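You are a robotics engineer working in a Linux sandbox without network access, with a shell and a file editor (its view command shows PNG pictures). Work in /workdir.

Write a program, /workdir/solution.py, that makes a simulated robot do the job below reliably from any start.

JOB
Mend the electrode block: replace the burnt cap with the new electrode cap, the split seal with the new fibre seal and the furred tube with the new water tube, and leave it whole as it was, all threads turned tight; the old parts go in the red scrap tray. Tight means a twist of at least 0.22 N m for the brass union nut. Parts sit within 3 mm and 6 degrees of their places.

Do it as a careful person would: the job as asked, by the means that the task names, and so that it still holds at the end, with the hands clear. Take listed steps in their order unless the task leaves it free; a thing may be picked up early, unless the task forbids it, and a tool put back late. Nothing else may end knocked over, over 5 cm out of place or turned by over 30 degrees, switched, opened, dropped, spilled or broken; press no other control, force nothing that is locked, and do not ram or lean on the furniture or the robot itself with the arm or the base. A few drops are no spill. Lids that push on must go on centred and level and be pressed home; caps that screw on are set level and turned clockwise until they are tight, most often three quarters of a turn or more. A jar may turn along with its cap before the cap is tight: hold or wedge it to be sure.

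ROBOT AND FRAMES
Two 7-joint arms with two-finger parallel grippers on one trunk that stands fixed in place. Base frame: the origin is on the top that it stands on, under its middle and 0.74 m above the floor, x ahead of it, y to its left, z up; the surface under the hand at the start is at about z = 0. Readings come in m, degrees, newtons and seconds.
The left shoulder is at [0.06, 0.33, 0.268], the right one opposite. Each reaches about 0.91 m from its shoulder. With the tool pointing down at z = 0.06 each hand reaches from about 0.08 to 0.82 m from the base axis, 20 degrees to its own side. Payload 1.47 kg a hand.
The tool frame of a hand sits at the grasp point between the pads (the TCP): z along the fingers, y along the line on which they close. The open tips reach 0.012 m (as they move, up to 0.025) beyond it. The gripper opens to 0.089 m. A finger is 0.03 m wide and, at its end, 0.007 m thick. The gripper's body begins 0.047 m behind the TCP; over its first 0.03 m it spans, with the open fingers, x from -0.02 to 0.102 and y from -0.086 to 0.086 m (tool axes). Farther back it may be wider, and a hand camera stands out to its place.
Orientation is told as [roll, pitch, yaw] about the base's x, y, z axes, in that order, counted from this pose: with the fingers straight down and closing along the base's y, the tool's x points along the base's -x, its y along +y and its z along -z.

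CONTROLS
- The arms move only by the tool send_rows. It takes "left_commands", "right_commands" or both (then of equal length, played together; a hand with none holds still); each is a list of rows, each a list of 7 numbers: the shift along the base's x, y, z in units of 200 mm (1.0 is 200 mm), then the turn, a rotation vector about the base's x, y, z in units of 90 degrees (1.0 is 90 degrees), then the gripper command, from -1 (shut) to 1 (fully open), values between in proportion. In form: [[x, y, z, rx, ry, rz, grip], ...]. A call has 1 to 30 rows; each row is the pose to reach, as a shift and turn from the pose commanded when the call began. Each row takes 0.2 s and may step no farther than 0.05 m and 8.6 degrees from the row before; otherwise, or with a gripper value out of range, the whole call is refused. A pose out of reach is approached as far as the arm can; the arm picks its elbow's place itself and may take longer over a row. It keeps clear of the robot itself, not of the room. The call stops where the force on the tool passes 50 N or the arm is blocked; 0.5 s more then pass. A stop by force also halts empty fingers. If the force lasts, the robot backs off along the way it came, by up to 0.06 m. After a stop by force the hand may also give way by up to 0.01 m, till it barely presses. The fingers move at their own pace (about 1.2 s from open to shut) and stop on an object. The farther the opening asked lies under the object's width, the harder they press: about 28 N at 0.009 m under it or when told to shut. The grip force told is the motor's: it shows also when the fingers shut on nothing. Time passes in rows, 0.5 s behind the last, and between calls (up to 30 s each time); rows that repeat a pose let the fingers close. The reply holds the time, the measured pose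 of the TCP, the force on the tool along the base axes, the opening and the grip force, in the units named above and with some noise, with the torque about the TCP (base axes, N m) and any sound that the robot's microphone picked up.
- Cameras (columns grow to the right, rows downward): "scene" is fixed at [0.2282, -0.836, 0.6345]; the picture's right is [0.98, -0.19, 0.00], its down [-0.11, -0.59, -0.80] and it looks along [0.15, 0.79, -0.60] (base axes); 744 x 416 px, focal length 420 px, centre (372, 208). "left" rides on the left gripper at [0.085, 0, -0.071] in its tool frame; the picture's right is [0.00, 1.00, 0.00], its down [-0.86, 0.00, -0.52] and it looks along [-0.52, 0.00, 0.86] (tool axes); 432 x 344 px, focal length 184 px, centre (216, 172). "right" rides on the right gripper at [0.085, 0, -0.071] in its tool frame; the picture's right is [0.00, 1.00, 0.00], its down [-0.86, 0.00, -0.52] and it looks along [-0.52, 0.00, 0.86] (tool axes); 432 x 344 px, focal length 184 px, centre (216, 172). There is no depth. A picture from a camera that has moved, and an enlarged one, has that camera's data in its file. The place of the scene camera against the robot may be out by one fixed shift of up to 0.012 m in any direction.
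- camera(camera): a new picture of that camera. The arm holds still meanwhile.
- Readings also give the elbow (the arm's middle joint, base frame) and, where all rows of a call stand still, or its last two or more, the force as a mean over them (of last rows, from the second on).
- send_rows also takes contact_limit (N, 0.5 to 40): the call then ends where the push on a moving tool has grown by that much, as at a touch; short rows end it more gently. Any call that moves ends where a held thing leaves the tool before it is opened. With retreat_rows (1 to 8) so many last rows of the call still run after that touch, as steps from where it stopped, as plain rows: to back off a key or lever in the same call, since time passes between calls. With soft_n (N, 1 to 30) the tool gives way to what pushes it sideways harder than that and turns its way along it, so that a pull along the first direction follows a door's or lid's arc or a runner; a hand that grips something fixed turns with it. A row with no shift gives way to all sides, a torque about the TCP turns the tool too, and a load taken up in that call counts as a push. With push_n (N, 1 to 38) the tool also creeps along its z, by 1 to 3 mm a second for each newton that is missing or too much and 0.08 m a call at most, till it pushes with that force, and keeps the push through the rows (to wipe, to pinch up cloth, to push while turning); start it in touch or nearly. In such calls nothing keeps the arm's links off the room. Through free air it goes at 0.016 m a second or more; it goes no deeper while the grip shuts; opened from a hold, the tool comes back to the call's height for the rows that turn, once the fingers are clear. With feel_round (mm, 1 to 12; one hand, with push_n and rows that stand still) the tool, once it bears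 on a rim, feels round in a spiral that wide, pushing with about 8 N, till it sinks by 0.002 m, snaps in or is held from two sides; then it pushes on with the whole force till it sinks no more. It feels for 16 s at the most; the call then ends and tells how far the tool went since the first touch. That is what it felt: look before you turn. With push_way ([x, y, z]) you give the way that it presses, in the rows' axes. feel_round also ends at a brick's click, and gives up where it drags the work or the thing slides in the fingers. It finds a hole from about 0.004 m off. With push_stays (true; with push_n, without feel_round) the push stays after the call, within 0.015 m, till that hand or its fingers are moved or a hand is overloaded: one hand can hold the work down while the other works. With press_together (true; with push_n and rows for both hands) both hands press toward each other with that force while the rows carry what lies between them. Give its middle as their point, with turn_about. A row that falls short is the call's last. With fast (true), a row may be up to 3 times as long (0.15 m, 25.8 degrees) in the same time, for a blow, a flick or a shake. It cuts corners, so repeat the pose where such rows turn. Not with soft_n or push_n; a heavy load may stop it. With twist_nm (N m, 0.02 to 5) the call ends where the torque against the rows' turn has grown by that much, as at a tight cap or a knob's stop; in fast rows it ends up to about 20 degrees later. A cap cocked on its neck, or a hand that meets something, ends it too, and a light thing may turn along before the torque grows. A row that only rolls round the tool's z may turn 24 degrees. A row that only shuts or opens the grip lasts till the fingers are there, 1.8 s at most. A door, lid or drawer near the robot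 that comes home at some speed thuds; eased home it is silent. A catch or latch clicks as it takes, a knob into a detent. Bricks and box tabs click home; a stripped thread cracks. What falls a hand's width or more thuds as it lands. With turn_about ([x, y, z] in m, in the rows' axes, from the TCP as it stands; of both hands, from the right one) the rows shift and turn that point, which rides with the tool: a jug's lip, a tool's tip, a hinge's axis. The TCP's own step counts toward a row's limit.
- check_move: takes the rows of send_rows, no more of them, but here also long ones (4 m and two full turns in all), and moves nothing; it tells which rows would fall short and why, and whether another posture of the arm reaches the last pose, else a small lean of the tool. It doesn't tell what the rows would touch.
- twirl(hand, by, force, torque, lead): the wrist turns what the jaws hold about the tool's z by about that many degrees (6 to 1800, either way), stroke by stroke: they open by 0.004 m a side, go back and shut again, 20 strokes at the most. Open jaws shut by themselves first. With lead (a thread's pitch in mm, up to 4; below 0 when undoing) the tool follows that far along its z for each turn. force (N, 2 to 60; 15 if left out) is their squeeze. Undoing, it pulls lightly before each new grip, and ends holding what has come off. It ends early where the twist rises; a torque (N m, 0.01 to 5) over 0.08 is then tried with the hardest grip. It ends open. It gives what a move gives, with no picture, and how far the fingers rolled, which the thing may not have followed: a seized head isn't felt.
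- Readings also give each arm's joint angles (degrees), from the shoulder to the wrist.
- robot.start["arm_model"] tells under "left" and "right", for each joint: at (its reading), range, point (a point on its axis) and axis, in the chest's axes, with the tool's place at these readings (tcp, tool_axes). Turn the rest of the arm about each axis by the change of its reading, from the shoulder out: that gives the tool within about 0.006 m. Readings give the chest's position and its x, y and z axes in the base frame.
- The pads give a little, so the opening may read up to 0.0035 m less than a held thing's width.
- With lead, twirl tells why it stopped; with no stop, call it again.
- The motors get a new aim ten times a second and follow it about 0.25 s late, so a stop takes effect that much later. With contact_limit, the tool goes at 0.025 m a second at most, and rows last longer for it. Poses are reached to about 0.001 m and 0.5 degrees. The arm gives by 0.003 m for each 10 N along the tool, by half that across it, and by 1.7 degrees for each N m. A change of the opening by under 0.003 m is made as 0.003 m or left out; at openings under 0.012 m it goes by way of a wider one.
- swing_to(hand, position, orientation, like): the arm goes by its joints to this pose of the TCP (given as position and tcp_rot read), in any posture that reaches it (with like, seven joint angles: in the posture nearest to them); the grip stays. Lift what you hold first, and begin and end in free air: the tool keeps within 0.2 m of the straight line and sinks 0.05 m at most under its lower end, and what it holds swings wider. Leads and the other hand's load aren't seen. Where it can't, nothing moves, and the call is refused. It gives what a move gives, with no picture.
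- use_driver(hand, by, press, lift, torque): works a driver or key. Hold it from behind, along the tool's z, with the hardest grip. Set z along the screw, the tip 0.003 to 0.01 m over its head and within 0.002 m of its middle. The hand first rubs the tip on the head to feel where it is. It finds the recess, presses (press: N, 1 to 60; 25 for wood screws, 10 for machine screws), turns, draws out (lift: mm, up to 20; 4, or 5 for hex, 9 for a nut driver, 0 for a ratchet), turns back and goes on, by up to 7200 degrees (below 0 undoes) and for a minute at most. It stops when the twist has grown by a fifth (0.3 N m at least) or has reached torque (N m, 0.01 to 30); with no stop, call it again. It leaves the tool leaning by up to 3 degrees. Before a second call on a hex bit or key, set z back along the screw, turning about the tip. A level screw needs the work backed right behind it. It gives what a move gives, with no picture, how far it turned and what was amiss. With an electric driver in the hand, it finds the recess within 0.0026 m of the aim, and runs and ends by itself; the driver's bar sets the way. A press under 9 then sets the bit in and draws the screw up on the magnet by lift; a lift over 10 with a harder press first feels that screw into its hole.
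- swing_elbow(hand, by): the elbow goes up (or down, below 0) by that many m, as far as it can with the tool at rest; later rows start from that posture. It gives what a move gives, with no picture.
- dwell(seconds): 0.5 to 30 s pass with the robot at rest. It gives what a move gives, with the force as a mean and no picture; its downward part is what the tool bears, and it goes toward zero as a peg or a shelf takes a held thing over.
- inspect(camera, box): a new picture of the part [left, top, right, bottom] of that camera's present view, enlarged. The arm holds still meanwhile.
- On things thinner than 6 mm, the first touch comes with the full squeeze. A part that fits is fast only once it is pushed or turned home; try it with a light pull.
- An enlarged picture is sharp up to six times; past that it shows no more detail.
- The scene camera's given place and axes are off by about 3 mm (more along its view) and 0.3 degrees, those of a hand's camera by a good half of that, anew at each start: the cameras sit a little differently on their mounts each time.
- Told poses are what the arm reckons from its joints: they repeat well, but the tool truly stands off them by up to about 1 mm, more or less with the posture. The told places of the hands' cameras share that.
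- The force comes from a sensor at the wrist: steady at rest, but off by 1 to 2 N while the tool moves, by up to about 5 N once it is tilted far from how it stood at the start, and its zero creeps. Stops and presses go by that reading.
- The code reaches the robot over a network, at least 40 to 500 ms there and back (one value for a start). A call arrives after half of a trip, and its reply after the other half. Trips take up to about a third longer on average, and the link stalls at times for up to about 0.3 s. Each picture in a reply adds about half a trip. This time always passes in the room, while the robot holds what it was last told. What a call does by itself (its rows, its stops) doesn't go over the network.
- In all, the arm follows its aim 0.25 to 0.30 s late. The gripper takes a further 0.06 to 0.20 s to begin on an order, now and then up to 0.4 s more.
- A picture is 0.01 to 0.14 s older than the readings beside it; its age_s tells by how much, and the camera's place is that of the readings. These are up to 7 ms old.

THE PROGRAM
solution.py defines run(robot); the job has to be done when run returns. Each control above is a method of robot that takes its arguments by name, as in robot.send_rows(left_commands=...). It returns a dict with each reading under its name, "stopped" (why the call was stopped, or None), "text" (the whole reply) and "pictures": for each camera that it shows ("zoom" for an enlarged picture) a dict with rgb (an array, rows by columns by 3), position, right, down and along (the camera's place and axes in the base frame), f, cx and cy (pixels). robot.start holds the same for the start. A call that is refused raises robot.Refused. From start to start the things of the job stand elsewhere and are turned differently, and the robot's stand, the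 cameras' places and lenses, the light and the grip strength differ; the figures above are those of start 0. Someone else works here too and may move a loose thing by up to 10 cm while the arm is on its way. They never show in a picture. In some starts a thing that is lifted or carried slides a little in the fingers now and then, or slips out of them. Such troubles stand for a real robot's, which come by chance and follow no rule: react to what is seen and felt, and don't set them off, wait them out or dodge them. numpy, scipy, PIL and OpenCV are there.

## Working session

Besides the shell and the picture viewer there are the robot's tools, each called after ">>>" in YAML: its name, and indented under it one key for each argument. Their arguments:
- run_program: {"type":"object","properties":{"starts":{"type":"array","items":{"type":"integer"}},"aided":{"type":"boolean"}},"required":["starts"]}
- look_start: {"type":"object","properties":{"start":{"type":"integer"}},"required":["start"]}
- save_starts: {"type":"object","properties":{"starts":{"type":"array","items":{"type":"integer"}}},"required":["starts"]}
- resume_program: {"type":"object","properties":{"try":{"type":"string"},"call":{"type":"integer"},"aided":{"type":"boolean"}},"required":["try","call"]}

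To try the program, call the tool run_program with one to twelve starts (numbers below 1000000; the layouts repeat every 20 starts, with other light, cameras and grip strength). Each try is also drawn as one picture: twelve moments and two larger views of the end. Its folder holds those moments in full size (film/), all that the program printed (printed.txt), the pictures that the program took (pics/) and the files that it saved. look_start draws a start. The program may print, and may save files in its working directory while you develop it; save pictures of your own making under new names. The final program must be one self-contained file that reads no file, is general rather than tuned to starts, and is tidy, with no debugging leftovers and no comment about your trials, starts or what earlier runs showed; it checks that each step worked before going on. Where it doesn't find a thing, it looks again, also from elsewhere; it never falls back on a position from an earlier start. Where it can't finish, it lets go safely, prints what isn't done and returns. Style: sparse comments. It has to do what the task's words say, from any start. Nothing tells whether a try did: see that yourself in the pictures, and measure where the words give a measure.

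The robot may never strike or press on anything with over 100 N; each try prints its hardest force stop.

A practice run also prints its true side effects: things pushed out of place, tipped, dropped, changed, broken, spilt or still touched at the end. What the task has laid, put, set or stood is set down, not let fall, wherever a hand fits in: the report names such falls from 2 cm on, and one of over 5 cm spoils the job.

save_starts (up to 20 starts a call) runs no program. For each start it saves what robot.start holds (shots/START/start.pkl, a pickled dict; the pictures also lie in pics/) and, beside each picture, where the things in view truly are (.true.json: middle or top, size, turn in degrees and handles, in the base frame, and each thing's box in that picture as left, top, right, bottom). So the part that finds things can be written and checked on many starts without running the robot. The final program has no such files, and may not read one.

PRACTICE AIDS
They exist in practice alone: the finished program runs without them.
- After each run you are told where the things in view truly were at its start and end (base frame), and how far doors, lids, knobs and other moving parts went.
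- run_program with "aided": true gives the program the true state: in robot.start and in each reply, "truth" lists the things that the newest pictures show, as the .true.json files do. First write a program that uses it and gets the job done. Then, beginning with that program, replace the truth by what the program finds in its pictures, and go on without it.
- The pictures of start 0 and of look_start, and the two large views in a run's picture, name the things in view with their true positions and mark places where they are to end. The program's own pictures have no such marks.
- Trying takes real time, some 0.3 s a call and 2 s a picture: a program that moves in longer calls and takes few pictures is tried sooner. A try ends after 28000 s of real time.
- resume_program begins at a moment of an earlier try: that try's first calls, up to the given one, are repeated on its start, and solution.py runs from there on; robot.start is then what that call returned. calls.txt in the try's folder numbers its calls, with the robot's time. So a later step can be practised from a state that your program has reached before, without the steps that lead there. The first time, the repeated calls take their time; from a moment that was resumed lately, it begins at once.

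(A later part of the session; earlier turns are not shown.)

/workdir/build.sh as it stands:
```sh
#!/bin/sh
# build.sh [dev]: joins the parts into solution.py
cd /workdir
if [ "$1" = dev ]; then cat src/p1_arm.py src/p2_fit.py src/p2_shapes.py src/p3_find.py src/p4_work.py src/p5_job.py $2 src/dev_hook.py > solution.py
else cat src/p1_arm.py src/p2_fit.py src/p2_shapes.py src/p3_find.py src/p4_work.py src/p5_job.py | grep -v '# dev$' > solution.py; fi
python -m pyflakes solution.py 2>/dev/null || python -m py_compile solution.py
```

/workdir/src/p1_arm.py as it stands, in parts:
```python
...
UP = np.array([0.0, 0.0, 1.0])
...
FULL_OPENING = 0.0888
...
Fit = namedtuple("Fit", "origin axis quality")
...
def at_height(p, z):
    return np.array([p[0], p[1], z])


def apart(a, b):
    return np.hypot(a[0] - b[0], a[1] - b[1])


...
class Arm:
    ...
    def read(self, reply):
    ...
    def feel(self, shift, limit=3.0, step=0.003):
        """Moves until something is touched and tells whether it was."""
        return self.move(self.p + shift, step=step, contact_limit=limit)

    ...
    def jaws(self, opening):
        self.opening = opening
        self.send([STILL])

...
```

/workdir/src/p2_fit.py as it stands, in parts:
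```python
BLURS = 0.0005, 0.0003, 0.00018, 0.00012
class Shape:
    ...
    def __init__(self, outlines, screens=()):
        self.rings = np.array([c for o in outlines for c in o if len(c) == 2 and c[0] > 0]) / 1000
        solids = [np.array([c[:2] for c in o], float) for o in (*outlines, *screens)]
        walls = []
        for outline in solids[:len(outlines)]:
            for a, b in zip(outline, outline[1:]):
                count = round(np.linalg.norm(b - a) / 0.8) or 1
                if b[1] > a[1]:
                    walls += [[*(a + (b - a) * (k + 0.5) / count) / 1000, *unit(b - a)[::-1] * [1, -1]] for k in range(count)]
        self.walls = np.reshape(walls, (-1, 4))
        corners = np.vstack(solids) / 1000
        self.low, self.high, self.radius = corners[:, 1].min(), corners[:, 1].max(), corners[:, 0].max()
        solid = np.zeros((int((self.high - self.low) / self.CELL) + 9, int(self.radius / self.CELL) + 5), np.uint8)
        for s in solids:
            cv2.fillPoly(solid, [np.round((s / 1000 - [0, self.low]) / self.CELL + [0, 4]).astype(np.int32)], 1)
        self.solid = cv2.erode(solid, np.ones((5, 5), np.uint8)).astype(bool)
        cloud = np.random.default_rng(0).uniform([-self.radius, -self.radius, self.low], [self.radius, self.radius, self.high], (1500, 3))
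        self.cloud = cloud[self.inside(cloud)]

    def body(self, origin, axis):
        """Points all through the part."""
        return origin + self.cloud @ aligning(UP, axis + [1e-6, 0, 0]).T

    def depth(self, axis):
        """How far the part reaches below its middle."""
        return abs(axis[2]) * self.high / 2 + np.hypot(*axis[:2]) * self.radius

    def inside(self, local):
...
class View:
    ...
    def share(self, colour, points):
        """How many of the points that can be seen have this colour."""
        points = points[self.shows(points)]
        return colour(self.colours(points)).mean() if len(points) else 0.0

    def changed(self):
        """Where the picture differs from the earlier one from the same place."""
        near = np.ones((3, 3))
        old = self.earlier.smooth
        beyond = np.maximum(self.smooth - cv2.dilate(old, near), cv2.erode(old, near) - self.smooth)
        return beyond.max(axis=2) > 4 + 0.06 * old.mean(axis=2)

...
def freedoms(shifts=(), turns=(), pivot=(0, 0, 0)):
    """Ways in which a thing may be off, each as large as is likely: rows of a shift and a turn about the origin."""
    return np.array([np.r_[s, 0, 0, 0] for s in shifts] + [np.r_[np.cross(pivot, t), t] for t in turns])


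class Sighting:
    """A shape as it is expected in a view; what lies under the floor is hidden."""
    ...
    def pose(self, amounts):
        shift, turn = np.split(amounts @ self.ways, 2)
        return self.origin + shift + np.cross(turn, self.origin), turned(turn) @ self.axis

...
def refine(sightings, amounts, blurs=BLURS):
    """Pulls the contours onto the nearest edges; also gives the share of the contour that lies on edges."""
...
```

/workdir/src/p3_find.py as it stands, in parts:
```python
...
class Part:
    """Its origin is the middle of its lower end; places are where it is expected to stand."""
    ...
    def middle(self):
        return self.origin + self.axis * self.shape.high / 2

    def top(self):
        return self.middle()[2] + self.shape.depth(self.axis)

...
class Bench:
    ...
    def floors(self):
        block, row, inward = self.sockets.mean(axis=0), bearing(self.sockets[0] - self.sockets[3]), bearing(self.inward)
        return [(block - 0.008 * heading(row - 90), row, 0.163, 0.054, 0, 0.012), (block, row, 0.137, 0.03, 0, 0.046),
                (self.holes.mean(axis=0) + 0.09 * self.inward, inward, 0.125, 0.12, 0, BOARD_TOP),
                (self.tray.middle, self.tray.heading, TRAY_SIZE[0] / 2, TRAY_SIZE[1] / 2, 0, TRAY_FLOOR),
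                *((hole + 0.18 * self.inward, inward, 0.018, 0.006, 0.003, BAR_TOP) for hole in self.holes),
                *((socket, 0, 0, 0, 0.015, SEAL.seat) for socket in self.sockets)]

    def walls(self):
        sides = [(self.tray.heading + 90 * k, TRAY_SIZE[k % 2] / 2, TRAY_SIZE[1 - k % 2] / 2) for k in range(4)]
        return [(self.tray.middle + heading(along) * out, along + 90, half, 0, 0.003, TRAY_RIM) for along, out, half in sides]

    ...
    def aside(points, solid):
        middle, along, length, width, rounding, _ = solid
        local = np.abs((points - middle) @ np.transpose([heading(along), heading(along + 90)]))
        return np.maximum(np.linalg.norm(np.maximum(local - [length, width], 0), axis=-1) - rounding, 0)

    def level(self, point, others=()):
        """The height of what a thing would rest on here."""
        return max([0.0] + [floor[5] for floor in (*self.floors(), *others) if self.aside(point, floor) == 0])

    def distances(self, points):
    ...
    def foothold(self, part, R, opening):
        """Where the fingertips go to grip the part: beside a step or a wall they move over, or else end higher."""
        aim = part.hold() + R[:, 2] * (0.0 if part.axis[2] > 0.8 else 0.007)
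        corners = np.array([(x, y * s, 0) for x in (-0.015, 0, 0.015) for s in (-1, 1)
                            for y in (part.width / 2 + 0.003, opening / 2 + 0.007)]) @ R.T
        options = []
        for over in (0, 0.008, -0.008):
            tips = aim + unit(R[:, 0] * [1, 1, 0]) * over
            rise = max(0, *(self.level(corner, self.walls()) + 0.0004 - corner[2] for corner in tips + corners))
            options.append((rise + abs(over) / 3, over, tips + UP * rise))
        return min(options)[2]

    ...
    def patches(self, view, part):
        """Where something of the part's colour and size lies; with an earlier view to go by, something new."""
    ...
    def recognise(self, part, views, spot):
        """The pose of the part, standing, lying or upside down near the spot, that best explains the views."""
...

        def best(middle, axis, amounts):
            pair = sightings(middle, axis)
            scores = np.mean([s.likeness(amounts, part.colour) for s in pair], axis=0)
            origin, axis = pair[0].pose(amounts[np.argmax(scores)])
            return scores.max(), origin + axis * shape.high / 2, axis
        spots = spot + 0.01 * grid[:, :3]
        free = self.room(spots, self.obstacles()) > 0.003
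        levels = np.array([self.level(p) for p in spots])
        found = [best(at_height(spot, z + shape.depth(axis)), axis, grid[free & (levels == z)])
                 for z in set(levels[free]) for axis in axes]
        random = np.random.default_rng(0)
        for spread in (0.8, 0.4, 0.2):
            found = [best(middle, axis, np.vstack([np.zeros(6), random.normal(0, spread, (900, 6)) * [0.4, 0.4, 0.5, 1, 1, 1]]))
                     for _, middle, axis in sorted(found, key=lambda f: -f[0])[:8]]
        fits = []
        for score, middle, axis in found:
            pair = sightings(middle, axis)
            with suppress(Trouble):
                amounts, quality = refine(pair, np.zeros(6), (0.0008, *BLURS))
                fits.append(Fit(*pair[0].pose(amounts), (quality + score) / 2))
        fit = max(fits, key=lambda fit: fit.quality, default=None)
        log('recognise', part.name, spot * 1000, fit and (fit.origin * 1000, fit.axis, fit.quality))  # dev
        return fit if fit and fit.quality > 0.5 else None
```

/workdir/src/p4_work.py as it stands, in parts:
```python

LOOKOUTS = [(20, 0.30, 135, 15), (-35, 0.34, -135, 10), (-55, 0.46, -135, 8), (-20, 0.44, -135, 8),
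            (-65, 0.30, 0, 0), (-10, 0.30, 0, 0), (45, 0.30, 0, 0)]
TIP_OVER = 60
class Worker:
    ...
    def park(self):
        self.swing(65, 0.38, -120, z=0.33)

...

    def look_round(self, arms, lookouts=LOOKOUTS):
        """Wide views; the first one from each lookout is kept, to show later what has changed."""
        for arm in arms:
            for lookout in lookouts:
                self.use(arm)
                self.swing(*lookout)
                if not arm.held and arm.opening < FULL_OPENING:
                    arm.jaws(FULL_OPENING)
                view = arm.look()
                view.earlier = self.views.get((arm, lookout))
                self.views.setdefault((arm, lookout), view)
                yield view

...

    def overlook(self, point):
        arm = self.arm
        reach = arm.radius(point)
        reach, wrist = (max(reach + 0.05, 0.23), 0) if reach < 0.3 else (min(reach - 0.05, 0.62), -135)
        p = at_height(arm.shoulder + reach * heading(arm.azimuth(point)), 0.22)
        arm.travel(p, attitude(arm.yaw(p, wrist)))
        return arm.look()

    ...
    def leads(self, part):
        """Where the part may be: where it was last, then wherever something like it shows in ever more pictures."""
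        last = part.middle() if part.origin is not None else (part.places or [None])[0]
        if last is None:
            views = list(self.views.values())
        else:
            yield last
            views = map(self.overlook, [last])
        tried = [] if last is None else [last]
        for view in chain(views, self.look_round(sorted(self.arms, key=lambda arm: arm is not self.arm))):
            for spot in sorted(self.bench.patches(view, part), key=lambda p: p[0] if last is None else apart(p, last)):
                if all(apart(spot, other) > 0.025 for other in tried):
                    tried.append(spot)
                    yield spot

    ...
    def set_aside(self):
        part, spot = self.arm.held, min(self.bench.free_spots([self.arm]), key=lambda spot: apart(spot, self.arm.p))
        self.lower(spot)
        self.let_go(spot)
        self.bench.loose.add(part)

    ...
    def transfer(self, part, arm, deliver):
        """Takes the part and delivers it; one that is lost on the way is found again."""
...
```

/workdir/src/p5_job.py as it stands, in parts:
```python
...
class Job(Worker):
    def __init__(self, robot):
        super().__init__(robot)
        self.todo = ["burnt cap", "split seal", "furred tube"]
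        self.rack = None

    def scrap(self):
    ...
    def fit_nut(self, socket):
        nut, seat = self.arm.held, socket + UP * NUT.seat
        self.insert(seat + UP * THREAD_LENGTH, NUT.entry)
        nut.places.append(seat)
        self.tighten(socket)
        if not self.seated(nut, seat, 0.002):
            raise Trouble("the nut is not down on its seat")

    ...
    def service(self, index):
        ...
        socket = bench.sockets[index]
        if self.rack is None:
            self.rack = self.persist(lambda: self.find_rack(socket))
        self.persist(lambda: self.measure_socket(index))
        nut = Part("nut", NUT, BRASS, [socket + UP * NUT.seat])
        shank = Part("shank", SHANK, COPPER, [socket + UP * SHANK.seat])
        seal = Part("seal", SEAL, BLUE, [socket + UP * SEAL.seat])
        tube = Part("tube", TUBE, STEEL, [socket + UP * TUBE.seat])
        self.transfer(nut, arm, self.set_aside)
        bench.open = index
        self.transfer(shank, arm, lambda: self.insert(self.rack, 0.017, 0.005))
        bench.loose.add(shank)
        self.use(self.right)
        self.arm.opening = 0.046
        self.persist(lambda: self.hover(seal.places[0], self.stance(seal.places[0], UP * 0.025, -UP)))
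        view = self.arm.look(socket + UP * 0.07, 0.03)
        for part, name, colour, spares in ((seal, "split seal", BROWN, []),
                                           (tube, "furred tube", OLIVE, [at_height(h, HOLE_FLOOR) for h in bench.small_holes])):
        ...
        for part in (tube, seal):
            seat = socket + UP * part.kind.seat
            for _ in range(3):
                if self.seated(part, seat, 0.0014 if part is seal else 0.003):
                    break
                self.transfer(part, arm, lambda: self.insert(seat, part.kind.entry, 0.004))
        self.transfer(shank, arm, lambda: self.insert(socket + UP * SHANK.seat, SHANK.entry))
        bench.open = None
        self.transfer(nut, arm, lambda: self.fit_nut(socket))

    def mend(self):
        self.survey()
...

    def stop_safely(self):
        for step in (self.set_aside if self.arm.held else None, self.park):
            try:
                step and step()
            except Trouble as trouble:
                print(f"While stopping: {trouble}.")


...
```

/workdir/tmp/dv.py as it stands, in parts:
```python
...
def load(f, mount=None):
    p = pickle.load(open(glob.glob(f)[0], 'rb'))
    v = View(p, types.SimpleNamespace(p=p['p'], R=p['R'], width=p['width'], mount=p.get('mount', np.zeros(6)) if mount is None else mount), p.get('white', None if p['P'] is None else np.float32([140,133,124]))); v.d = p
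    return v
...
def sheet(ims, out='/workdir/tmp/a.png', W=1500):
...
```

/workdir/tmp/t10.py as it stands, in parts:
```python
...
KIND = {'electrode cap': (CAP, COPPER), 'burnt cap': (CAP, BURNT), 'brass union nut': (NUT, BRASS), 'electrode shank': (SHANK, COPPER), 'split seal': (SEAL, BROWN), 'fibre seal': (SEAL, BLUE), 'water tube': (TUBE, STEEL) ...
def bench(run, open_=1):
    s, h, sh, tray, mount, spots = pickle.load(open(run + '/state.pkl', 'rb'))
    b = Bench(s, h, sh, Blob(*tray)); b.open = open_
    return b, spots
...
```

View /workdir/tmp/a.png

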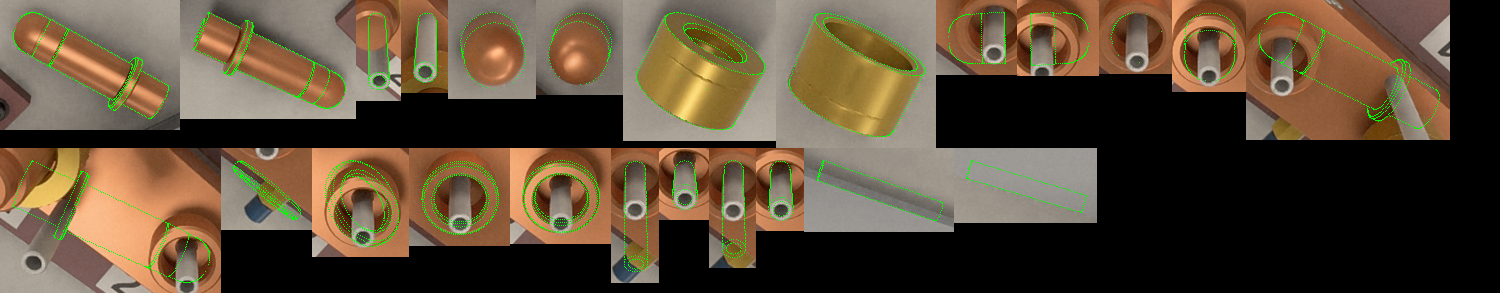

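```bash
cd /workdir && cat > tmp/t11.py <<'E'
exec(open('/workdir/tmp/t10.py').read().split("if __name__")[0])
for run in sys.argv[1:]:
    b, spots = bench(run)
    cases, truth = pickle.load(open(run + '/cases.pkl', 'rb'))
    for n, spot, t in cases:
        views = [load(f'{run}/{n + k:03d}_*.pkl') for k in (0, 1)]
        for name in ([t['name']] if t else KIND):
            part = Part(name, *KIND[name]); out = []
            log = lambda *a: out.append(a)
            b.recognise(part, views, spot)
            fit = out[-1][-1]
            if not fit: continue
            o, a, q = fit; o = o / 1000
            ways = freedoms(0.0003 * np.eye(3))
            qs = [refine([Sighting(part.shape, v, o, a, ways)], np.zeros(3), BLURS[2:])[1] for v in views]
            cs = [v.share(part.colour, part.shape.body(o, a)) for v in views]
            c = o + a * part.shape.high / 2
            print(n, name.ljust(16), 'POS' if t else 'neg', 'q %.2f' % q, np.array(qs), np.array(cs), 'gap %.1f' % ((c[2] - part.shape.depth(a) - b.level(c)) * 1000), a)
E
python tmp/t11.py runs/029_start7
```

```text
32 electrode shank  POS q 0.81 [0.44 0.5 ] [0.99 1.  ] gap -5.2 [ 0.28 -0.96 -0.08]
34 water tube       POS q 0.75 [0.37 0.66] [0.38 0.96] gap -0.1 [ 0.   -0.01  1.  ]
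36 electrode cap    POS q 0.87 [0.54 0.51] [0.98 0.99] gap -0.4 [0.01 0.06 1.  ]
38 brass union nut  POS q 0.89 [0.76 0.49] [0.92 0.94] gap -0.8 [ 1.    0.09 -0.01]
40 electrode cap    neg q 0.68 [0.47 0.15] [0.66 0.82] gap -12.3 [ 0.67 -0.74 -0.  ]
40 burnt cap        neg q 0.67 [0.86 0.26] [0.15 0.05] gap -15.9 [-0.31 -0.24  0.92]
40 brass union nut  neg q 0.42 [0.17 0.25] [0. 0.] gap -8.7 [ 0.06 -0.98  0.18]
40 electrode shank  neg q 0.57 [0.17 0.18] [0.78 0.74] gap -13.7 [ 0.23 -0.97 -0.03]
40 split seal       neg q 0.52 [0.14 0.3 ] [0.14 0.  ] gap 8.5 [-0.88  0.08 -0.46]
40 fibre seal       neg q 0.57 [0.45 0.43] [0. 0.] gap -4.9 [-0.03 -0.    1.  ]
40 water tube       neg q 0.78 [0.31 0.7 ] [0.5  0.91] gap -12.9 [0.2  0.17 0.97]
40 furred tube      neg q 0.65 [0.33 0.68] [0.01 0.  ] gap -19.1 [0.12 0.1  0.99]
42 electrode cap    neg q 0.19 [0.2 0. ] [0. 0.] gap -13.0 [-0.29 -0.93  0.22]
42 burnt cap        neg q 0.19 [0.2 0. ] [0. 0.] gap -13.0 [-0.29 -0.93  0.22]
42 brass union nut  neg q 0.33 [0.68 0.02] [0. 0.] gap -2.8 [-0.29 -0.93  0.22]
42 electrode shank  neg q 0.18 [0.06 0.07] [0. 0.] gap -32.2 [ 0.89  0.18 -0.42]
42 split seal       neg q 0.32 [0.53 0.02] [0. 0.] gap 3.1 [ 0.29  0.93 -0.21]
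42 fibre seal       neg q 0.32 [0.53 0.02] [0. 0.] gap 3.1 [ 0.29  0.93 -0.21]
42 water tube       neg q 0.58 [0.4  0.33] [1. 1.] gap -16.7 [-0.95  0.3  -0.  ]
42 furred tube      neg q 0.38 [0.4  0.35] [0. 0.] gap -16.8 [-0.95  0.3  -0.  ]
```

```bash
cd /workdir && python - <<'E'
p='src/p2_fit.py'; s=open(p).read()
s=s.replace("""        corners = np.vstack(solids) / 1000
        self.low, self.high, self.radius = corners[:, 1].min(), corners[:, 1].max(), corners[:, 0].max()
""","""        self.corners = np.vstack(solids) / 1000
        self.low, (self.radius, self.high) = self.corners[:, 1].min(), self.corners.max(axis=0)
""")
s=s.replace("""        return abs(axis[2]) * self.high / 2 + np.hypot(*axis[:2]) * self.radius
""","""        return axis[2] * self.high / 2 + np.max(self.corners @ [np.hypot(*axis[:2]), -axis[2]])
""")
open(p,'w').write(s)
p='src/p3_find.py'; s=open(p).read()
s=s.replace("return self.middle()[2] + self.shape.depth(self.axis)","return self.middle()[2] + self.shape.depth(-self.axis)")
s=s.replace("""    def level(self, point, others=()):
        \"\"\"The height of what a thing would rest on here.\"\"\"
        return max([0.0] + [floor[5] for floor in (*self.floors(), *others) if self.aside(point, floor) == 0])
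""","""    def level(self, points, others=()):
        \"\"\"The height of what a thing would rest on here.\"\"\"
        return np.max([floor[5] * (self.aside(points, floor) == 0) for floor in (*self.floors(), *others)], axis=0)
""")
s=s.replace("""            rise = max(0, *(self.level(corner, self.walls()) + 0.0004 - corner[2] for corner in tips + corners))
""","""            rise = max(0, *(self.level(tips + corners, self.walls()) + 0.0004 - (tips + corners)[:, 2]))
""")
s=s.replace("levels = np.array([self.level(p) for p in spots])","levels = self.level(spots)")
s=s.replace("""                fits.append(Fit(*pair[0].pose(amounts), (quality + score) / 2))
""","""                body = shape.body(*pair[0].pose(amounts))
                sunk = np.mean(body[:, 2] < self.level(body) - 0.003)
                if sunk < 0.15 and np.mean([view.share(part.colour, body) for view in views]) > 0.5:
                    fits.append(Fit(*pair[0].pose(amounts), (quality + score) / 2))
""")
s=s.replace("""        return fit if fit and fit.quality > 0.5 else None""","""        if fit and fit.quality > 0.55:
            plumb = abs(fit.axis[2]) > 0.99
            return fit._replace(axis=UP * np.sign(fit.axis[2])) if plumb else fit""")
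open(p,'w').write(s)
p='src/p4_work.py'; s=open(p).read()
s=s.replace("""        last = part.middle() if part.origin is not None else (part.places or [None])[0]
        if last is None:
            views = list(self.views.values())
        else:
            yield last
""","""        last = part.middle() if part.origin is not None else (part.places or [None])[0]
        if last is None:
            views = list(self.views.values())
        else:
            last = at_height(last, self.bench.level(last) + part.shape.radius)
            yield last
""")
open(p,'w').write(s)
E
python tmp/t11.py runs/029_start7
cat > tmp/t12.py <<'E'
exec(open('/workdir/tmp/t10.py').read().split("if __name__")[0])
run = sys.argv[1]
b, spots = bench(run)
cases, truth = pickle.load(open(run + '/cases.pkl', 'rb'))
files = sorted(glob.glob(run + '/*look_round.pkl') + glob.glob(run + '/*overlook.pkl'))
V = [load(f) for f in files]
first = [v for v in V if v.d['name'] == 'look_round'][:4]
ims = []
for f, v in zip(files, V):
    if v in first: continue
    for o in first:
        if np.linalg.norm(o.d['p'] - v.d['p']) < 0.005 and v.d['name'] == 'look_round': v.earlier = o
    if v.d['name'] == 'overlook' and len(sys.argv) < 3: continue
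    print(f[-20:], 'earlier' if v.earlier else '')
    for name in KIND:
        part = Part(name, *KIND[name]); out = []
        for s in b.patches(v, part):
            d = min([apart(s, t['centre']) for t in truth if t['name'] == name] + [9])
            out.append(f"{'+' if d < 0.03 else '-'}({s[0]*1000:.0f},{s[1]*1000:.0f})")
        print('   ', name.ljust(16), ' '.join(out))
    im = v.rgb[..., ::-1].copy(); ims.append(im)
    if v.earlier: ims.append((im * 0.4 + 150 * v.changed()[..., None]).astype(np.uint8))
sheet(ims, W=432 * 4)
print([(t['name'], np.round(t['centre'], 3).tolist()) for t in truth if t['name'] in KIND])
E
python tmp/t12.py runs/029_start7
```

```text
32 electrode shank  POS q 0.81 [0.44 0.5 ] [0.99 1.  ] gap -0.2 [ 0.28 -0.96 -0.08]
34 water tube       POS q 0.75 [0.37 0.66] [0.38 0.96] gap -0.1 [ 0.   -0.01  1.  ]
36 electrode cap    POS q 0.87 [0.54 0.51] [0.98 0.99] gap -0.4 [0.01 0.06 1.  ]
38 brass union nut  POS q 0.89 [0.76 0.49] [0.92 0.94] gap -0.7 [ 1.    0.09 -0.01]
40 electrode cap    neg q 0.62 [0.2  0.26] [0.76 0.71] gap -5.1 [ 0.41  0.9  -0.12]
40 electrode shank  neg q 0.55 [0.2  0.16] [0.72 0.86] gap 0.4 [ 0.14 -0.97 -0.22]
42 water tube       neg q 0.41 [0.09 0.11] [1. 1.] gap 0.8 [ 0.87  0.5  -0.02]
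7/026_look_round.pkl earlier
    electrode cap    -(394,-47) -(384,-67) -(387,23) -(375,-17)
    burnt cap        -(437,59) -(315,-103) -(293,-54) -(303,99)
    brass union nut  +(409,-115) +(382,17) +(284,-84)
    electrode shank  -(401,-72) -(394,-47) -(384,-67) -(375,-17) +(302,65)
    split seal       -(375,-24) -(434,66)
    fibre seal       
    water tube       -(235,304)
    furred tube      -(385,-24) -(284,-64)
7/027_look_round.pkl earlier
    electrode cap    
    burnt cap        -(397,-61) -(316,-104) +(228,-248)
    brass union nut  +(383,-189) +(285,-73)
    electrode shank  -(638,-80) -(392,-55) +(304,71)
    split seal       -(397,-61) -(306,98) -(309,54) -(289,91) -(309,-114) -(228,-248)
    fibre seal       
    water tube       -(500,-177) +(400,-67) +(389,-29) -(234,300) -(228,-249)
    furred tube      -(285,-56) -(286,-89)
7/028_look_round.pkl 
    electrode cap    
    burnt cap        -(299,115)
    brass union nut  
    electrode shank  +(305,74)
    split seal       -(338,46) -(395,59) -(410,59) -(339,14) -(339,-5) -(359,-11) -(338,-23)
    fibre seal       
    water tube       -(8,573) -(25,524) -(443,596) -(242,353) -(232,291) -(212,235) -(423,303) -(454,317) -(198,177) -(405,246) -(387,189) -(370,132) -(288,79) -(368,66) -(303,37) -(338,55) -(432,63) -(426,26) -(272,-61) +(391,-17)
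    furred tube      -(281,-55)
7/029_look_round.pkl 
    electrode cap    
    burnt cap        -(294,-77) -(318,-116) -(320,-98) -(360,-115) -(378,-37) -(400,-58)
    brass union nut  +(278,-80)
    electrode shank  +(300,71)
    split seal       -(304,93) -(315,61) -(319,43) -(311,-95) -(321,-115) -(357,65) -(345,-79) -(357,-82) -(363,-26) -(387,65) -(379,-40) -(365,-105) -(400,-59) -(420,65)
    fibre seal       
    water tube       -(209,194) -(254,295) -(260,351) -(315,95) -(289,-54) -(372,136) -(320,-106) -(353,53) -(390,192) -(353,4) -(408,249) -(426,306) -(357,-60) -(407,123) -(435,213) -(462,297) +(398,-73) -(438,60) -(443,10) -(446,-18)
    furred tube      -(289,-75)
7/030_look_round.pkl earlier
    electrode cap    
    burnt cap        -(304,124) -(362,-115) -(353,-155) -(320,-108) -(290,-79) +(232,-240)
    brass union nut  +(289,-52)
    electrode shank  +(305,87)
    split seal       -(350,-154) -(313,-99) -(231,-237)
    fibre seal       
    water tube       -(634,-85) -(602,-275) -(508,-171) -(239,127) -(564,-611) -(443,-475) -(364,-297) -(533,-706) -(232,-247) -(1,-135) -(151,-491) -(23,-260)
    furred tube      -(291,-69)
7/031_look_round.pkl earlier
    electrode cap    -(368,-221) -(368,-127) -(369,-90)
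    burnt cap        -(367,-224) -(369,-39) -(368,-99) -(370,9) -(327,-108) +(232,-243)
    brass union nut  +(289,-66)
    electrode shank  +(305,75)
    split seal       -(638,-68) -(641,-23) -(416,-255) -(402,-66) -(418,55) -(367,-226) -(369,-100) -(344,-236) -(391,56) -(349,-166) -(357,39) -(232,-242)
    fibre seal       
    water tube       
    furred tube      
[('electrode shank', [0.4, 0.005, 0.081]), ('water tube', [0.4, -0.065, 0.056]), ('fibre seal', [-1.008, 0.601, -0.725]), ('electrode shank', [0.302, 0.078, 0.013]), ('water tube', [0.381, -0.018, 0.072]), ('electrode shank', [0.4, -0.135, 0.081]), ('electrode shank', [0.4, -0.205, 0.081]), ('brass union nut', [0.4, 0.005, 0.065]), ('electrode cap', [0.468, -0.115, 0.011]), ('brass union nut', [0.286, -0.068, 0.019]), ('electrode cap', [0.312, 0.044, 0.01]), ('brass union nut', [0.4, -0.135, 0.065]), ('electrode cap', [0.4, -0.135, 0.117]), ('brass union nut', [0.4, -0.205, 0.065]), ('electrode cap', [0.4, -0.205, 0.117]), ('burnt cap', [0.23, -0.241, 0.01])]
```

View /workdir/tmp/a.png

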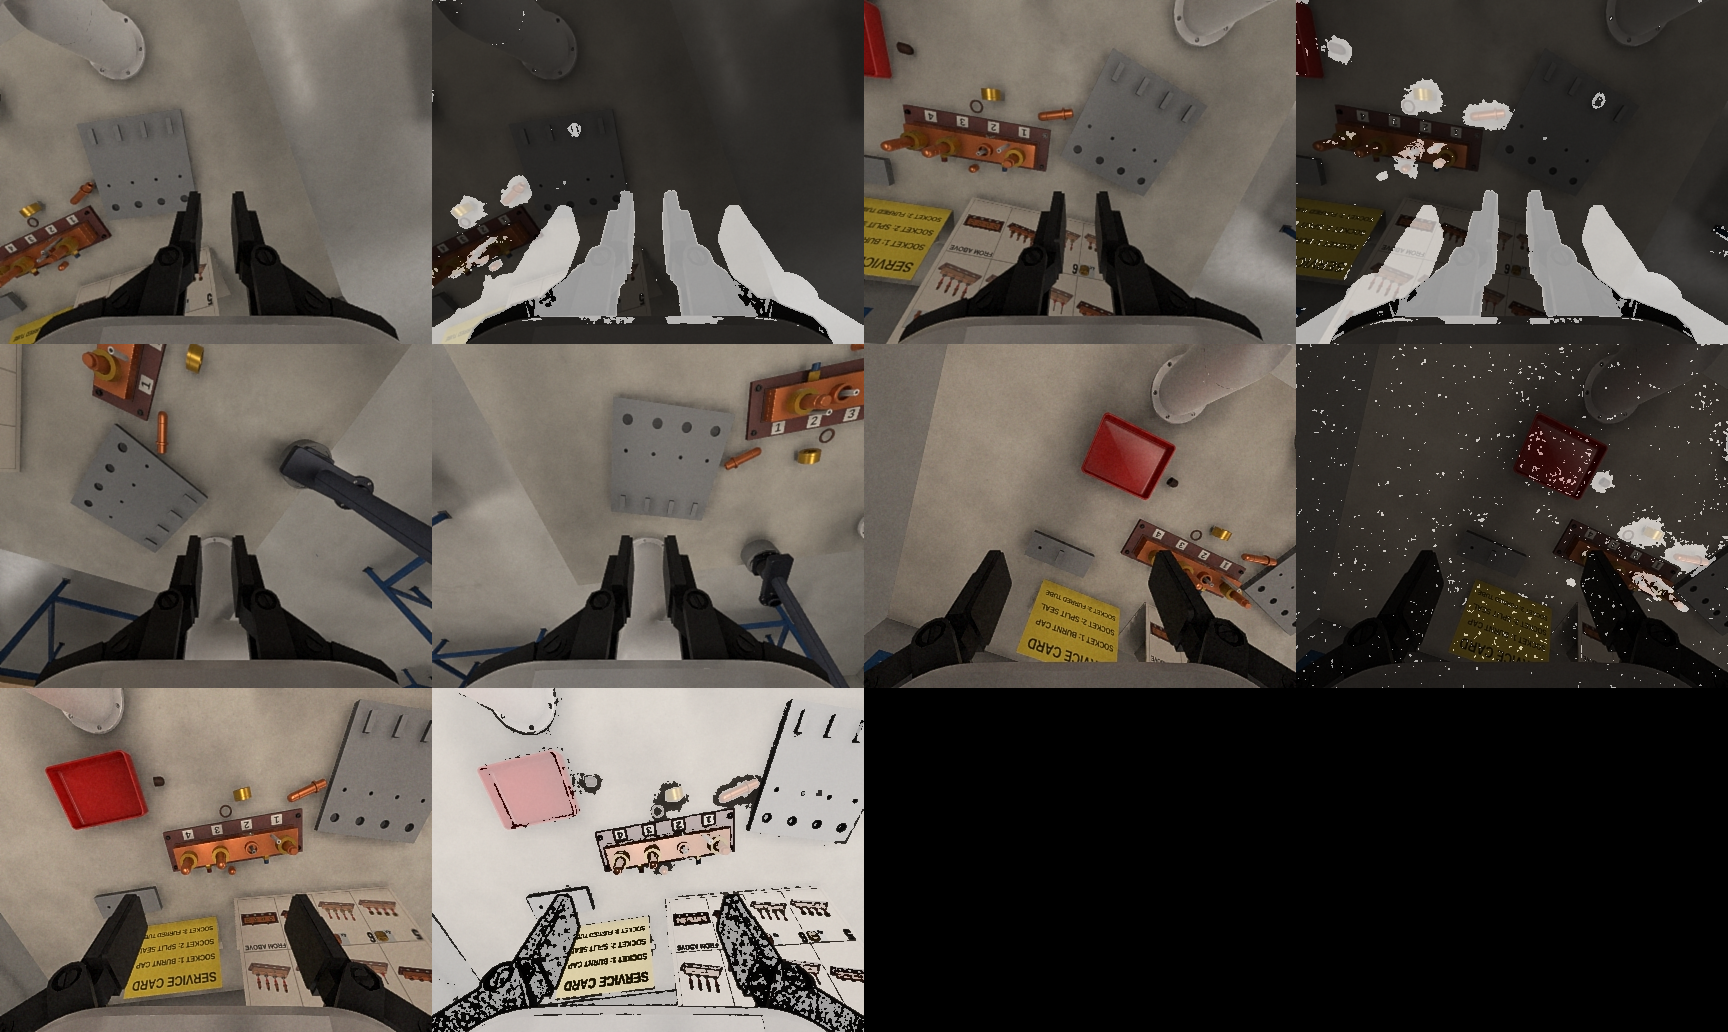

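```bash
cd /workdir && python - <<'E'
p='src/p2_fit.py'; s=open(p).read()
s=s.replace("""        old = self.earlier.smooth
""","""        old = self.earlier.smooth * np.median(self.smooth / (self.earlier.smooth + 0.1), axis=(0, 1))
""")
open(p,'w').write(s)
p='src/p3_find.py'; s=open(p).read()
s=s.replace("""                if sunk < 0.15 and""","""                log('  hyp', round(quality, 2), round(score, 2), round(sunk, 2))  # dev
                if sunk < 0.15 and""")
open(p,'w').write(s)
s=open('tmp/t11.py').read()
s=s.replace("            o, a, q = fit;","            print([x[1:] for x in out if x[0] == '  hyp' and abs((x[1] + x[2]) / 2 - fit[2]) < 0.006][:1], end=' ')\n            o, a, q = fit;")
open('tmp/t11.py','w').write(s)
E
python tmp/t11.py runs/029_start7; python tmp/t12.py runs/029_start7 | tail -20
```

```text
[(0.46, np.float64(1.16), np.float64(0.0))] 32 electrode shank  POS q 0.81 [0.44 0.5 ] [0.99 1.  ] gap -0.2 [ 0.28 -0.96 -0.08]
[(0.51, np.float64(0.98), np.float64(0.0))] 34 water tube       POS q 0.75 [0.37 0.66] [0.38 0.96] gap -0.1 [ 0.   -0.01  1.  ]
[(0.53, np.float64(1.2), np.float64(0.0))] 36 electrode cap    POS q 0.87 [0.54 0.51] [0.98 0.99] gap -0.4 [0.01 0.06 1.  ]
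[(0.62, np.float64(1.17), np.float64(0.0))] 38 brass union nut  POS q 0.89 [0.76 0.49] [0.92 0.94] gap -0.7 [ 1.    0.09 -0.01]
[(0.22, np.float64(1.02), np.float64(0.3))] 40 electrode cap    neg q 0.62 [0.2  0.26] [0.76 0.71] gap -5.1 [ 0.41  0.9  -0.12]
[(0.16, np.float64(0.94), np.float64(0.15))] 40 electrode shank  neg q 0.55 [0.2  0.16] [0.72 0.86] gap 0.4 [ 0.14 -0.97 -0.22]
[(0.08, np.float64(0.74), np.float64(0.0))] 42 water tube       neg q 0.41 [0.09 0.11] [1. 1.] gap 0.8 [ 0.87  0.5  -0.02]
    furred tube      -(289,-75)
7/030_look_round.pkl earlier
    electrode cap    
    burnt cap        -(304,124) -(320,-108) -(290,-79) +(232,-240)
    brass union nut  +(289,-52)
    electrode shank  +(305,87)
    split seal       -(313,-99) -(231,-237)
    fibre seal       
    water tube       -(507,-176) -(280,-26) -(234,-247)
    furred tube      -(291,-69)
7/031_look_round.pkl earlier
    electrode cap    -(387,-15)
    burnt cap        -(327,-108) +(232,-243)
    brass union nut  +(289,-66)
    electrode shank  -(395,-64) +(305,75)
    split seal       -(401,-66) -(232,-242)
    fibre seal       
    water tube       -(499,-177) -(336,212) -(236,-242)
    furred tube      
[('electrode shank', [0.4, 0.005, 0.081]), ('water tube', [0.4, -0.065, 0.056]), ('fibre seal', [-1.008, 0.601, -0.725]), ('electrode shank', [0.302, 0.078, 0.013]), ('water tube', [0.381, -0.018, 0.072]), ('electrode shank', [0.4, -0.135, 0.081]), ('electrode shank', [0.4, -0.205, 0.081]), ('brass union nut', [0.4, 0.005, 0.065]), ('electrode cap', [0.468, -0.115, 0.011]), ('brass union nut', [0.286, -0.068, 0.019]), ('electrode cap', [0.312, 0.044, 0.01]), ('brass union nut', [0.4, -0.135, 0.065]), ('electrode cap', [0.4, -0.135, 0.117]), ('brass union nut', [0.4, -0.205, 0.065]), ('electrode cap',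 [0.4, -0.205, 0.117]), ('burnt cap', [0.23, -0.241, 0.01])]
```

```bash
cd /workdir && python - <<'E'
p='src/p3_find.py'; s=open(p).read()
s=s.replace("""                if sunk < 0.15 and np.mean""","""                if quality > 0.3 and sunk < 0.15 and np.mean""")
s=s.replace("""        if fit and fit.quality > 0.55:
            plumb = abs(fit.axis[2]) > 0.99
            return fit._replace(axis=UP * np.sign(fit.axis[2])) if plumb else fit""","""        return fit._replace(axis=UP * np.sign(fit.axis[2])) if fit and abs(fit.axis[2]) > 0.99 else fit""")
open(p,'w').write(s)
p='src/p4_work.py'; s=open(p).read()
s=s.replace("""LOOKOUTS = [(20, 0.30, 135, 15), (-35, 0.34, -135, 10), (-55, 0.46, -135, 8), (-20, 0.44, -135, 8),
            (-65, 0.30, 0, 0), (-10, 0.30, 0, 0), (45, 0.30, 0, 0)]""","""# Azimuth (outward) and distance from the shoulder, wrist angle and pitch.
LOOKOUTS = [(20, 0.30, 135, 15), (-35, 0.34, -135, 10), (-55, 0.46, -135, 8), (-45, 0.55, 0, 0), (-10, 0.44, 0, 0),
            (-65, 0.30, 0, 0), (-10, 0.30, 0, 0), (45, 0.30, 0, 0)]""")
open(p,'w').write(s)
p='src/p5_job.py'; s=open(p).read()
s=s.replace("""        self.todo = ["burnt cap", "split seal", "furred tube"]
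""","""        self.todo = ["burnt cap", "split seal", "furred tube"]
        self.unfinished = None
""")
s=s.replace("""        self.transfer(nut, arm, self.set_aside)
""","""        self.unfinished = index
        self.transfer(nut, arm, self.set_aside)
""")
s=s.replace("""        self.transfer(nut, arm, lambda: self.fit_nut(socket))
""","""        self.transfer(nut, arm, lambda: self.fit_nut(socket))
        self.unfinished = None
""")
i=s.index("    def stop_safely(self):")
s=s[:i]+'''    def withdraw(self):
        """Sets down what is still held, lets go and takes the hand clear."""
        arm = self.arm
        if arm.held:
            with suppress(Trouble):
                self.set_aside()
        if arm.held:
            arm.held = None
            with suppress(Trouble):
                arm.feel(-UP * arm.p[2], 3, step=0.005)
        with suppress(Trouble):
            arm.jaws(min(arm.width + 0.01, FULL_OPENING))
            self.park()

    def report(self):
        for name in self.todo:
            print(f"Not done: the {name} is not replaced.")
        if self.unfinished is not None:
            print(f"Not done: socket {self.unfinished + 1} is not closed and tight.")


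def run(robot):
    job = Job(robot)
    try:
        job.mend()
        print("The block is mended.")
    except Trouble as trouble:
        print(f"Stopped: {trouble}.")
    finally:
        job.withdraw()
        job.report()
'''
open(p,'w').write(s)
E
./build.sh dev
```

```text
(no output)
```

>>> run_program:
  starts: [26,27,28]

```text
start 26: the program ran to its end; ended at 675 s after 381 calls; force stops 0; side effects: none; picture: runs/030_start26/film.png
truly, at the start (base frame, m): electrode shank middle [0.35, 0.205, 0.081], turned -90.0 degrees; fibre seal middle [0.26, 0.5, 0.028], turned -95.0 degrees; electrode shank middle [0.35, 0.135, 0.081], turned -90.0 degrees; water tube middle [0.377, 0.43, 0.032], turned -95.0 degrees; electrode shank middle [0.35, 0.065, 0.081], turned -90.0 degrees; electrode shank middle [0.35, -0.005, 0.081], turned -90.0 degrees; brass union nut middle [0.35, 0.205, 0.065], turned -90.0 degrees; brass union nut middle [0.35, 0.135, 0.065], turned -90.0 degrees; electrode cap middle [0.35, 0.135, 0.117], turned -90.0 degrees; brass union nut middle [0.35, 0.065, 0.065], turned -90.0 degrees; electrode cap middle [0.35, 0.065, 0.117], turned -90.0 degrees; brass union nut middle [0.35, -0.005, 0.065], turned -90.0 degrees; electrode cap middle [0.35, -0.005, 0.117], turned -90.0 degrees; burnt cap middle [0.35, 0.205, 0.117], turned -90.0 degrees; service card middle [0.619, -0.1, 0.076], turned -90.0 degrees; grey parts board middle [0.465, -0.21, 0.013], turned -90.0 degrees
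truly, at the end (base frame, m): electrode shank middle [0.35, 0.205, 0.081], turned -90.0 degrees; fibre seal middle [0.35, 0.135, 0.064], turned 129.0 degrees; electrode shank middle [0.35, 0.135, 0.081], turned -104.0 degrees; water tube middle [0.35, 0.065, 0.056], turned -154.0 degrees; electrode shank middle [0.35, 0.065, 0.081], turned -114.0 degrees; electrode shank middle [0.35, -0.005, 0.081], turned -90.0 degrees; brass union nut middle [0.35, 0.205, 0.065], turned -90.0 degrees; electrode cap middle [0.35, 0.205, 0.117], turned -100.0 degrees; brass union nut middle [0.35, 0.135, 0.065], turned 105.0 degrees; electrode cap middle [0.35, 0.135, 0.117], turned -104.0 degrees; brass union nut middle [0.35, 0.065, 0.065], turned 105.0 degrees; electrode cap middle [0.35, 0.065, 0.117], turned -114.0 degrees; brass union nut middle [0.35, -0.005, 0.065], turned -90.0 degrees; electrode cap middle [0.35, -0.005, 0.117], turned -90.0 degrees; burnt cap middle [0.255, -0.176, 0.015], turned -113.0 degrees; split seal middle [0.266, -0.219, 0.006], turned -61.0 degrees
The block is mended.

start 27: the program ran to its end; ended at 668 s after 354 calls; force stops 0; side effects: none; picture: runs/030_start27/film.png
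truly, at the start (base frame, m): electrode shank middle [0.4, 0.005, 0.081], turned -90.0 degrees; fibre seal middle [0.233, 0.302, 0.028], turned -107.0 degrees; electrode shank middle [0.4, -0.065, 0.081], turned -90.0 degrees; water tube middle [0.332, 0.209, 0.032], turned -107.0 degrees; electrode shank middle [0.4, -0.135, 0.081], turned -90.0 degrees; electrode shank middle [0.4, -0.205, 0.081], turned -90.0 degrees; brass union nut middle [0.4, 0.005, 0.065], turned -90.0 degrees; electrode cap middle [0.502, -0.174, 0.011], turned -145.0 degrees; brass union nut middle [0.4, -0.065, 0.065], turned -90.0 degrees; electrode cap middle [0.4, -0.065, 0.117], turned -90.0 degrees; brass union nut middle [0.4, -0.135, 0.065], turned -90.0 degrees; electrode cap middle [0.4, -0.135, 0.117], turned -90.0 degrees; brass union nut middle [0.4, -0.205, 0.065], turned -90.0 degrees; electrode cap middle [0.4, -0.205, 0.117], turned -90.0 degrees; burnt cap middle [0.4, 0.005, 0.117], turned -90.0 degrees; scrap tray top [0.23, -0.37, 0.004], turned -89.0 degrees
truly, at the end (base frame, m): electrode shank middle [0.4, 0.005, 0.081], turned -90.0 degrees; fibre seal middle [0.4, -0.065, 0.064], turned 148.0 degrees; electrode shank middle [0.4, -0.065, 0.081], turned -116.0 degrees; water tube middle [0.4, -0.135, 0.056], turned -154.0 degrees; electrode shank middle [0.4, -0.135, 0.081], turned -123.0 degrees; electrode shank middle [0.4, -0.205, 0.081], turned -90.0 degrees; brass union nut middle [0.4, 0.005, 0.065], turned -90.0 degrees; electrode cap middle [0.4, 0.005, 0.117], turned -176.0 degrees; brass union nut middle [0.4, -0.065, 0.065], turned 107.0 degrees; electrode cap middle [0.4, -0.065, 0.117], turned -116.0 degrees; brass union nut middle [0.4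, -0.135, 0.065], turned 88.0 degrees; electrode cap middle [0.4, -0.135, 0.117], turned -123.0 degrees; brass union nut middle [0.4, -0.205, 0.065], turned -90.0 degrees; electrode cap middle [0.4, -0.205, 0.117], turned -90.0 degrees; burnt cap middle [0.259, -0.416, 0.015], turned -143.0 degrees; furred tube middle [0.257, -0.327, 0.03], turned -129.0 degrees
[556s c291 p53] NOTE short [ 393.  -131.8  149.3] [ 399.23 -134.59  153.28] [ 41.8  24.7  14.3  98.   -6.3  59.3 -90.7]
The block is mended.

start 28: the program ran to its end; ended at 819 s after 433 calls; force stops 0; side effects: none; picture: runs/030_start28/film.png
truly, at the start (base frame, m): electrode shank middle [0.4, 0.155, 0.081], turned -90.0 degrees; fibre seal middle [0.329, 0.439, 0.028], turned -86.0 degrees; electrode shank middle [0.4, 0.085, 0.081], turned -90.0 degrees; water tube middle [0.455, 0.387, 0.032], turned -86.0 degrees; electrode shank middle [0.4, 0.015, 0.081], turned -90.0 degrees; electrode shank middle [0.4, -0.055, 0.081], turned -90.0 degrees; brass union nut middle [0.4, 0.155, 0.065], turned -90.0 degrees; electrode cap middle [0.17, 0.376, 0.011], turned -38.0 degrees; brass union nut middle [0.4, 0.085, 0.065], turned -90.0 degrees; electrode cap middle [0.4, 0.085, 0.117], turned -90.0 degrees; brass union nut middle [0.4, 0.015, 0.065], turned -90.0 degrees; electrode cap middle [0.4, 0.015, 0.117], turned -90.0 degrees; brass union nut middle [0.4, -0.055, 0.065], turned -90.0 degrees; electrode cap middle [0.4, -0.055, 0.117], turned -90.0 degrees; burnt cap middle [0.4, 0.155, 0.117], turned -90.0 degrees; scrap tray top [0.233, -0.185, 0.004], turned -94.0 degrees
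truly, at the end (base frame, m): electrode shank middle [0.4, 0.155, 0.081], turned -90.0 degrees; electrode shank middle [0.4, 0.085, 0.081], turned -110.0 degrees; electrode shank middle [0.4, 0.015, 0.081], turned -130.0 degrees; electrode shank middle [0.4, -0.055, 0.081], turned -90.0 degrees; brass union nut middle [0.4, 0.155, 0.065], turned -90.0 degrees; electrode cap middle [0.4, 0.155, 0.117], turned -178.0 degrees; brass union nut middle [0.4, 0.085, 0.065], turned 113.0 degrees; electrode cap middle [0.4, 0.085, 0.117], turned -110.0 degrees; brass union nut middle [0.4, 0.015, 0.065], turned 106.0 degrees; electrode cap middle [0.4, 0.015, 0.117], turned -130.0 degrees; brass union nut middle [0.4, -0.055, 0.065], turned -90.0 degrees; electrode cap middle [0.4, -0.055, 0.117], turned -90.0 degrees; burnt cap middle [0.257, -0.147, 0.015], turned -125.0 degrees; split seal middle [0.254, -0.191, 0.006], turned -75.0 degrees; scrap tray top [0.234, -0.185, 0.004], turned -94.0 degrees
[636s c337 p59] SLIP shank [517.2  330.36 110.93] 0.0 22.6
Trying again: the shank slipped.
The block is mended.
```

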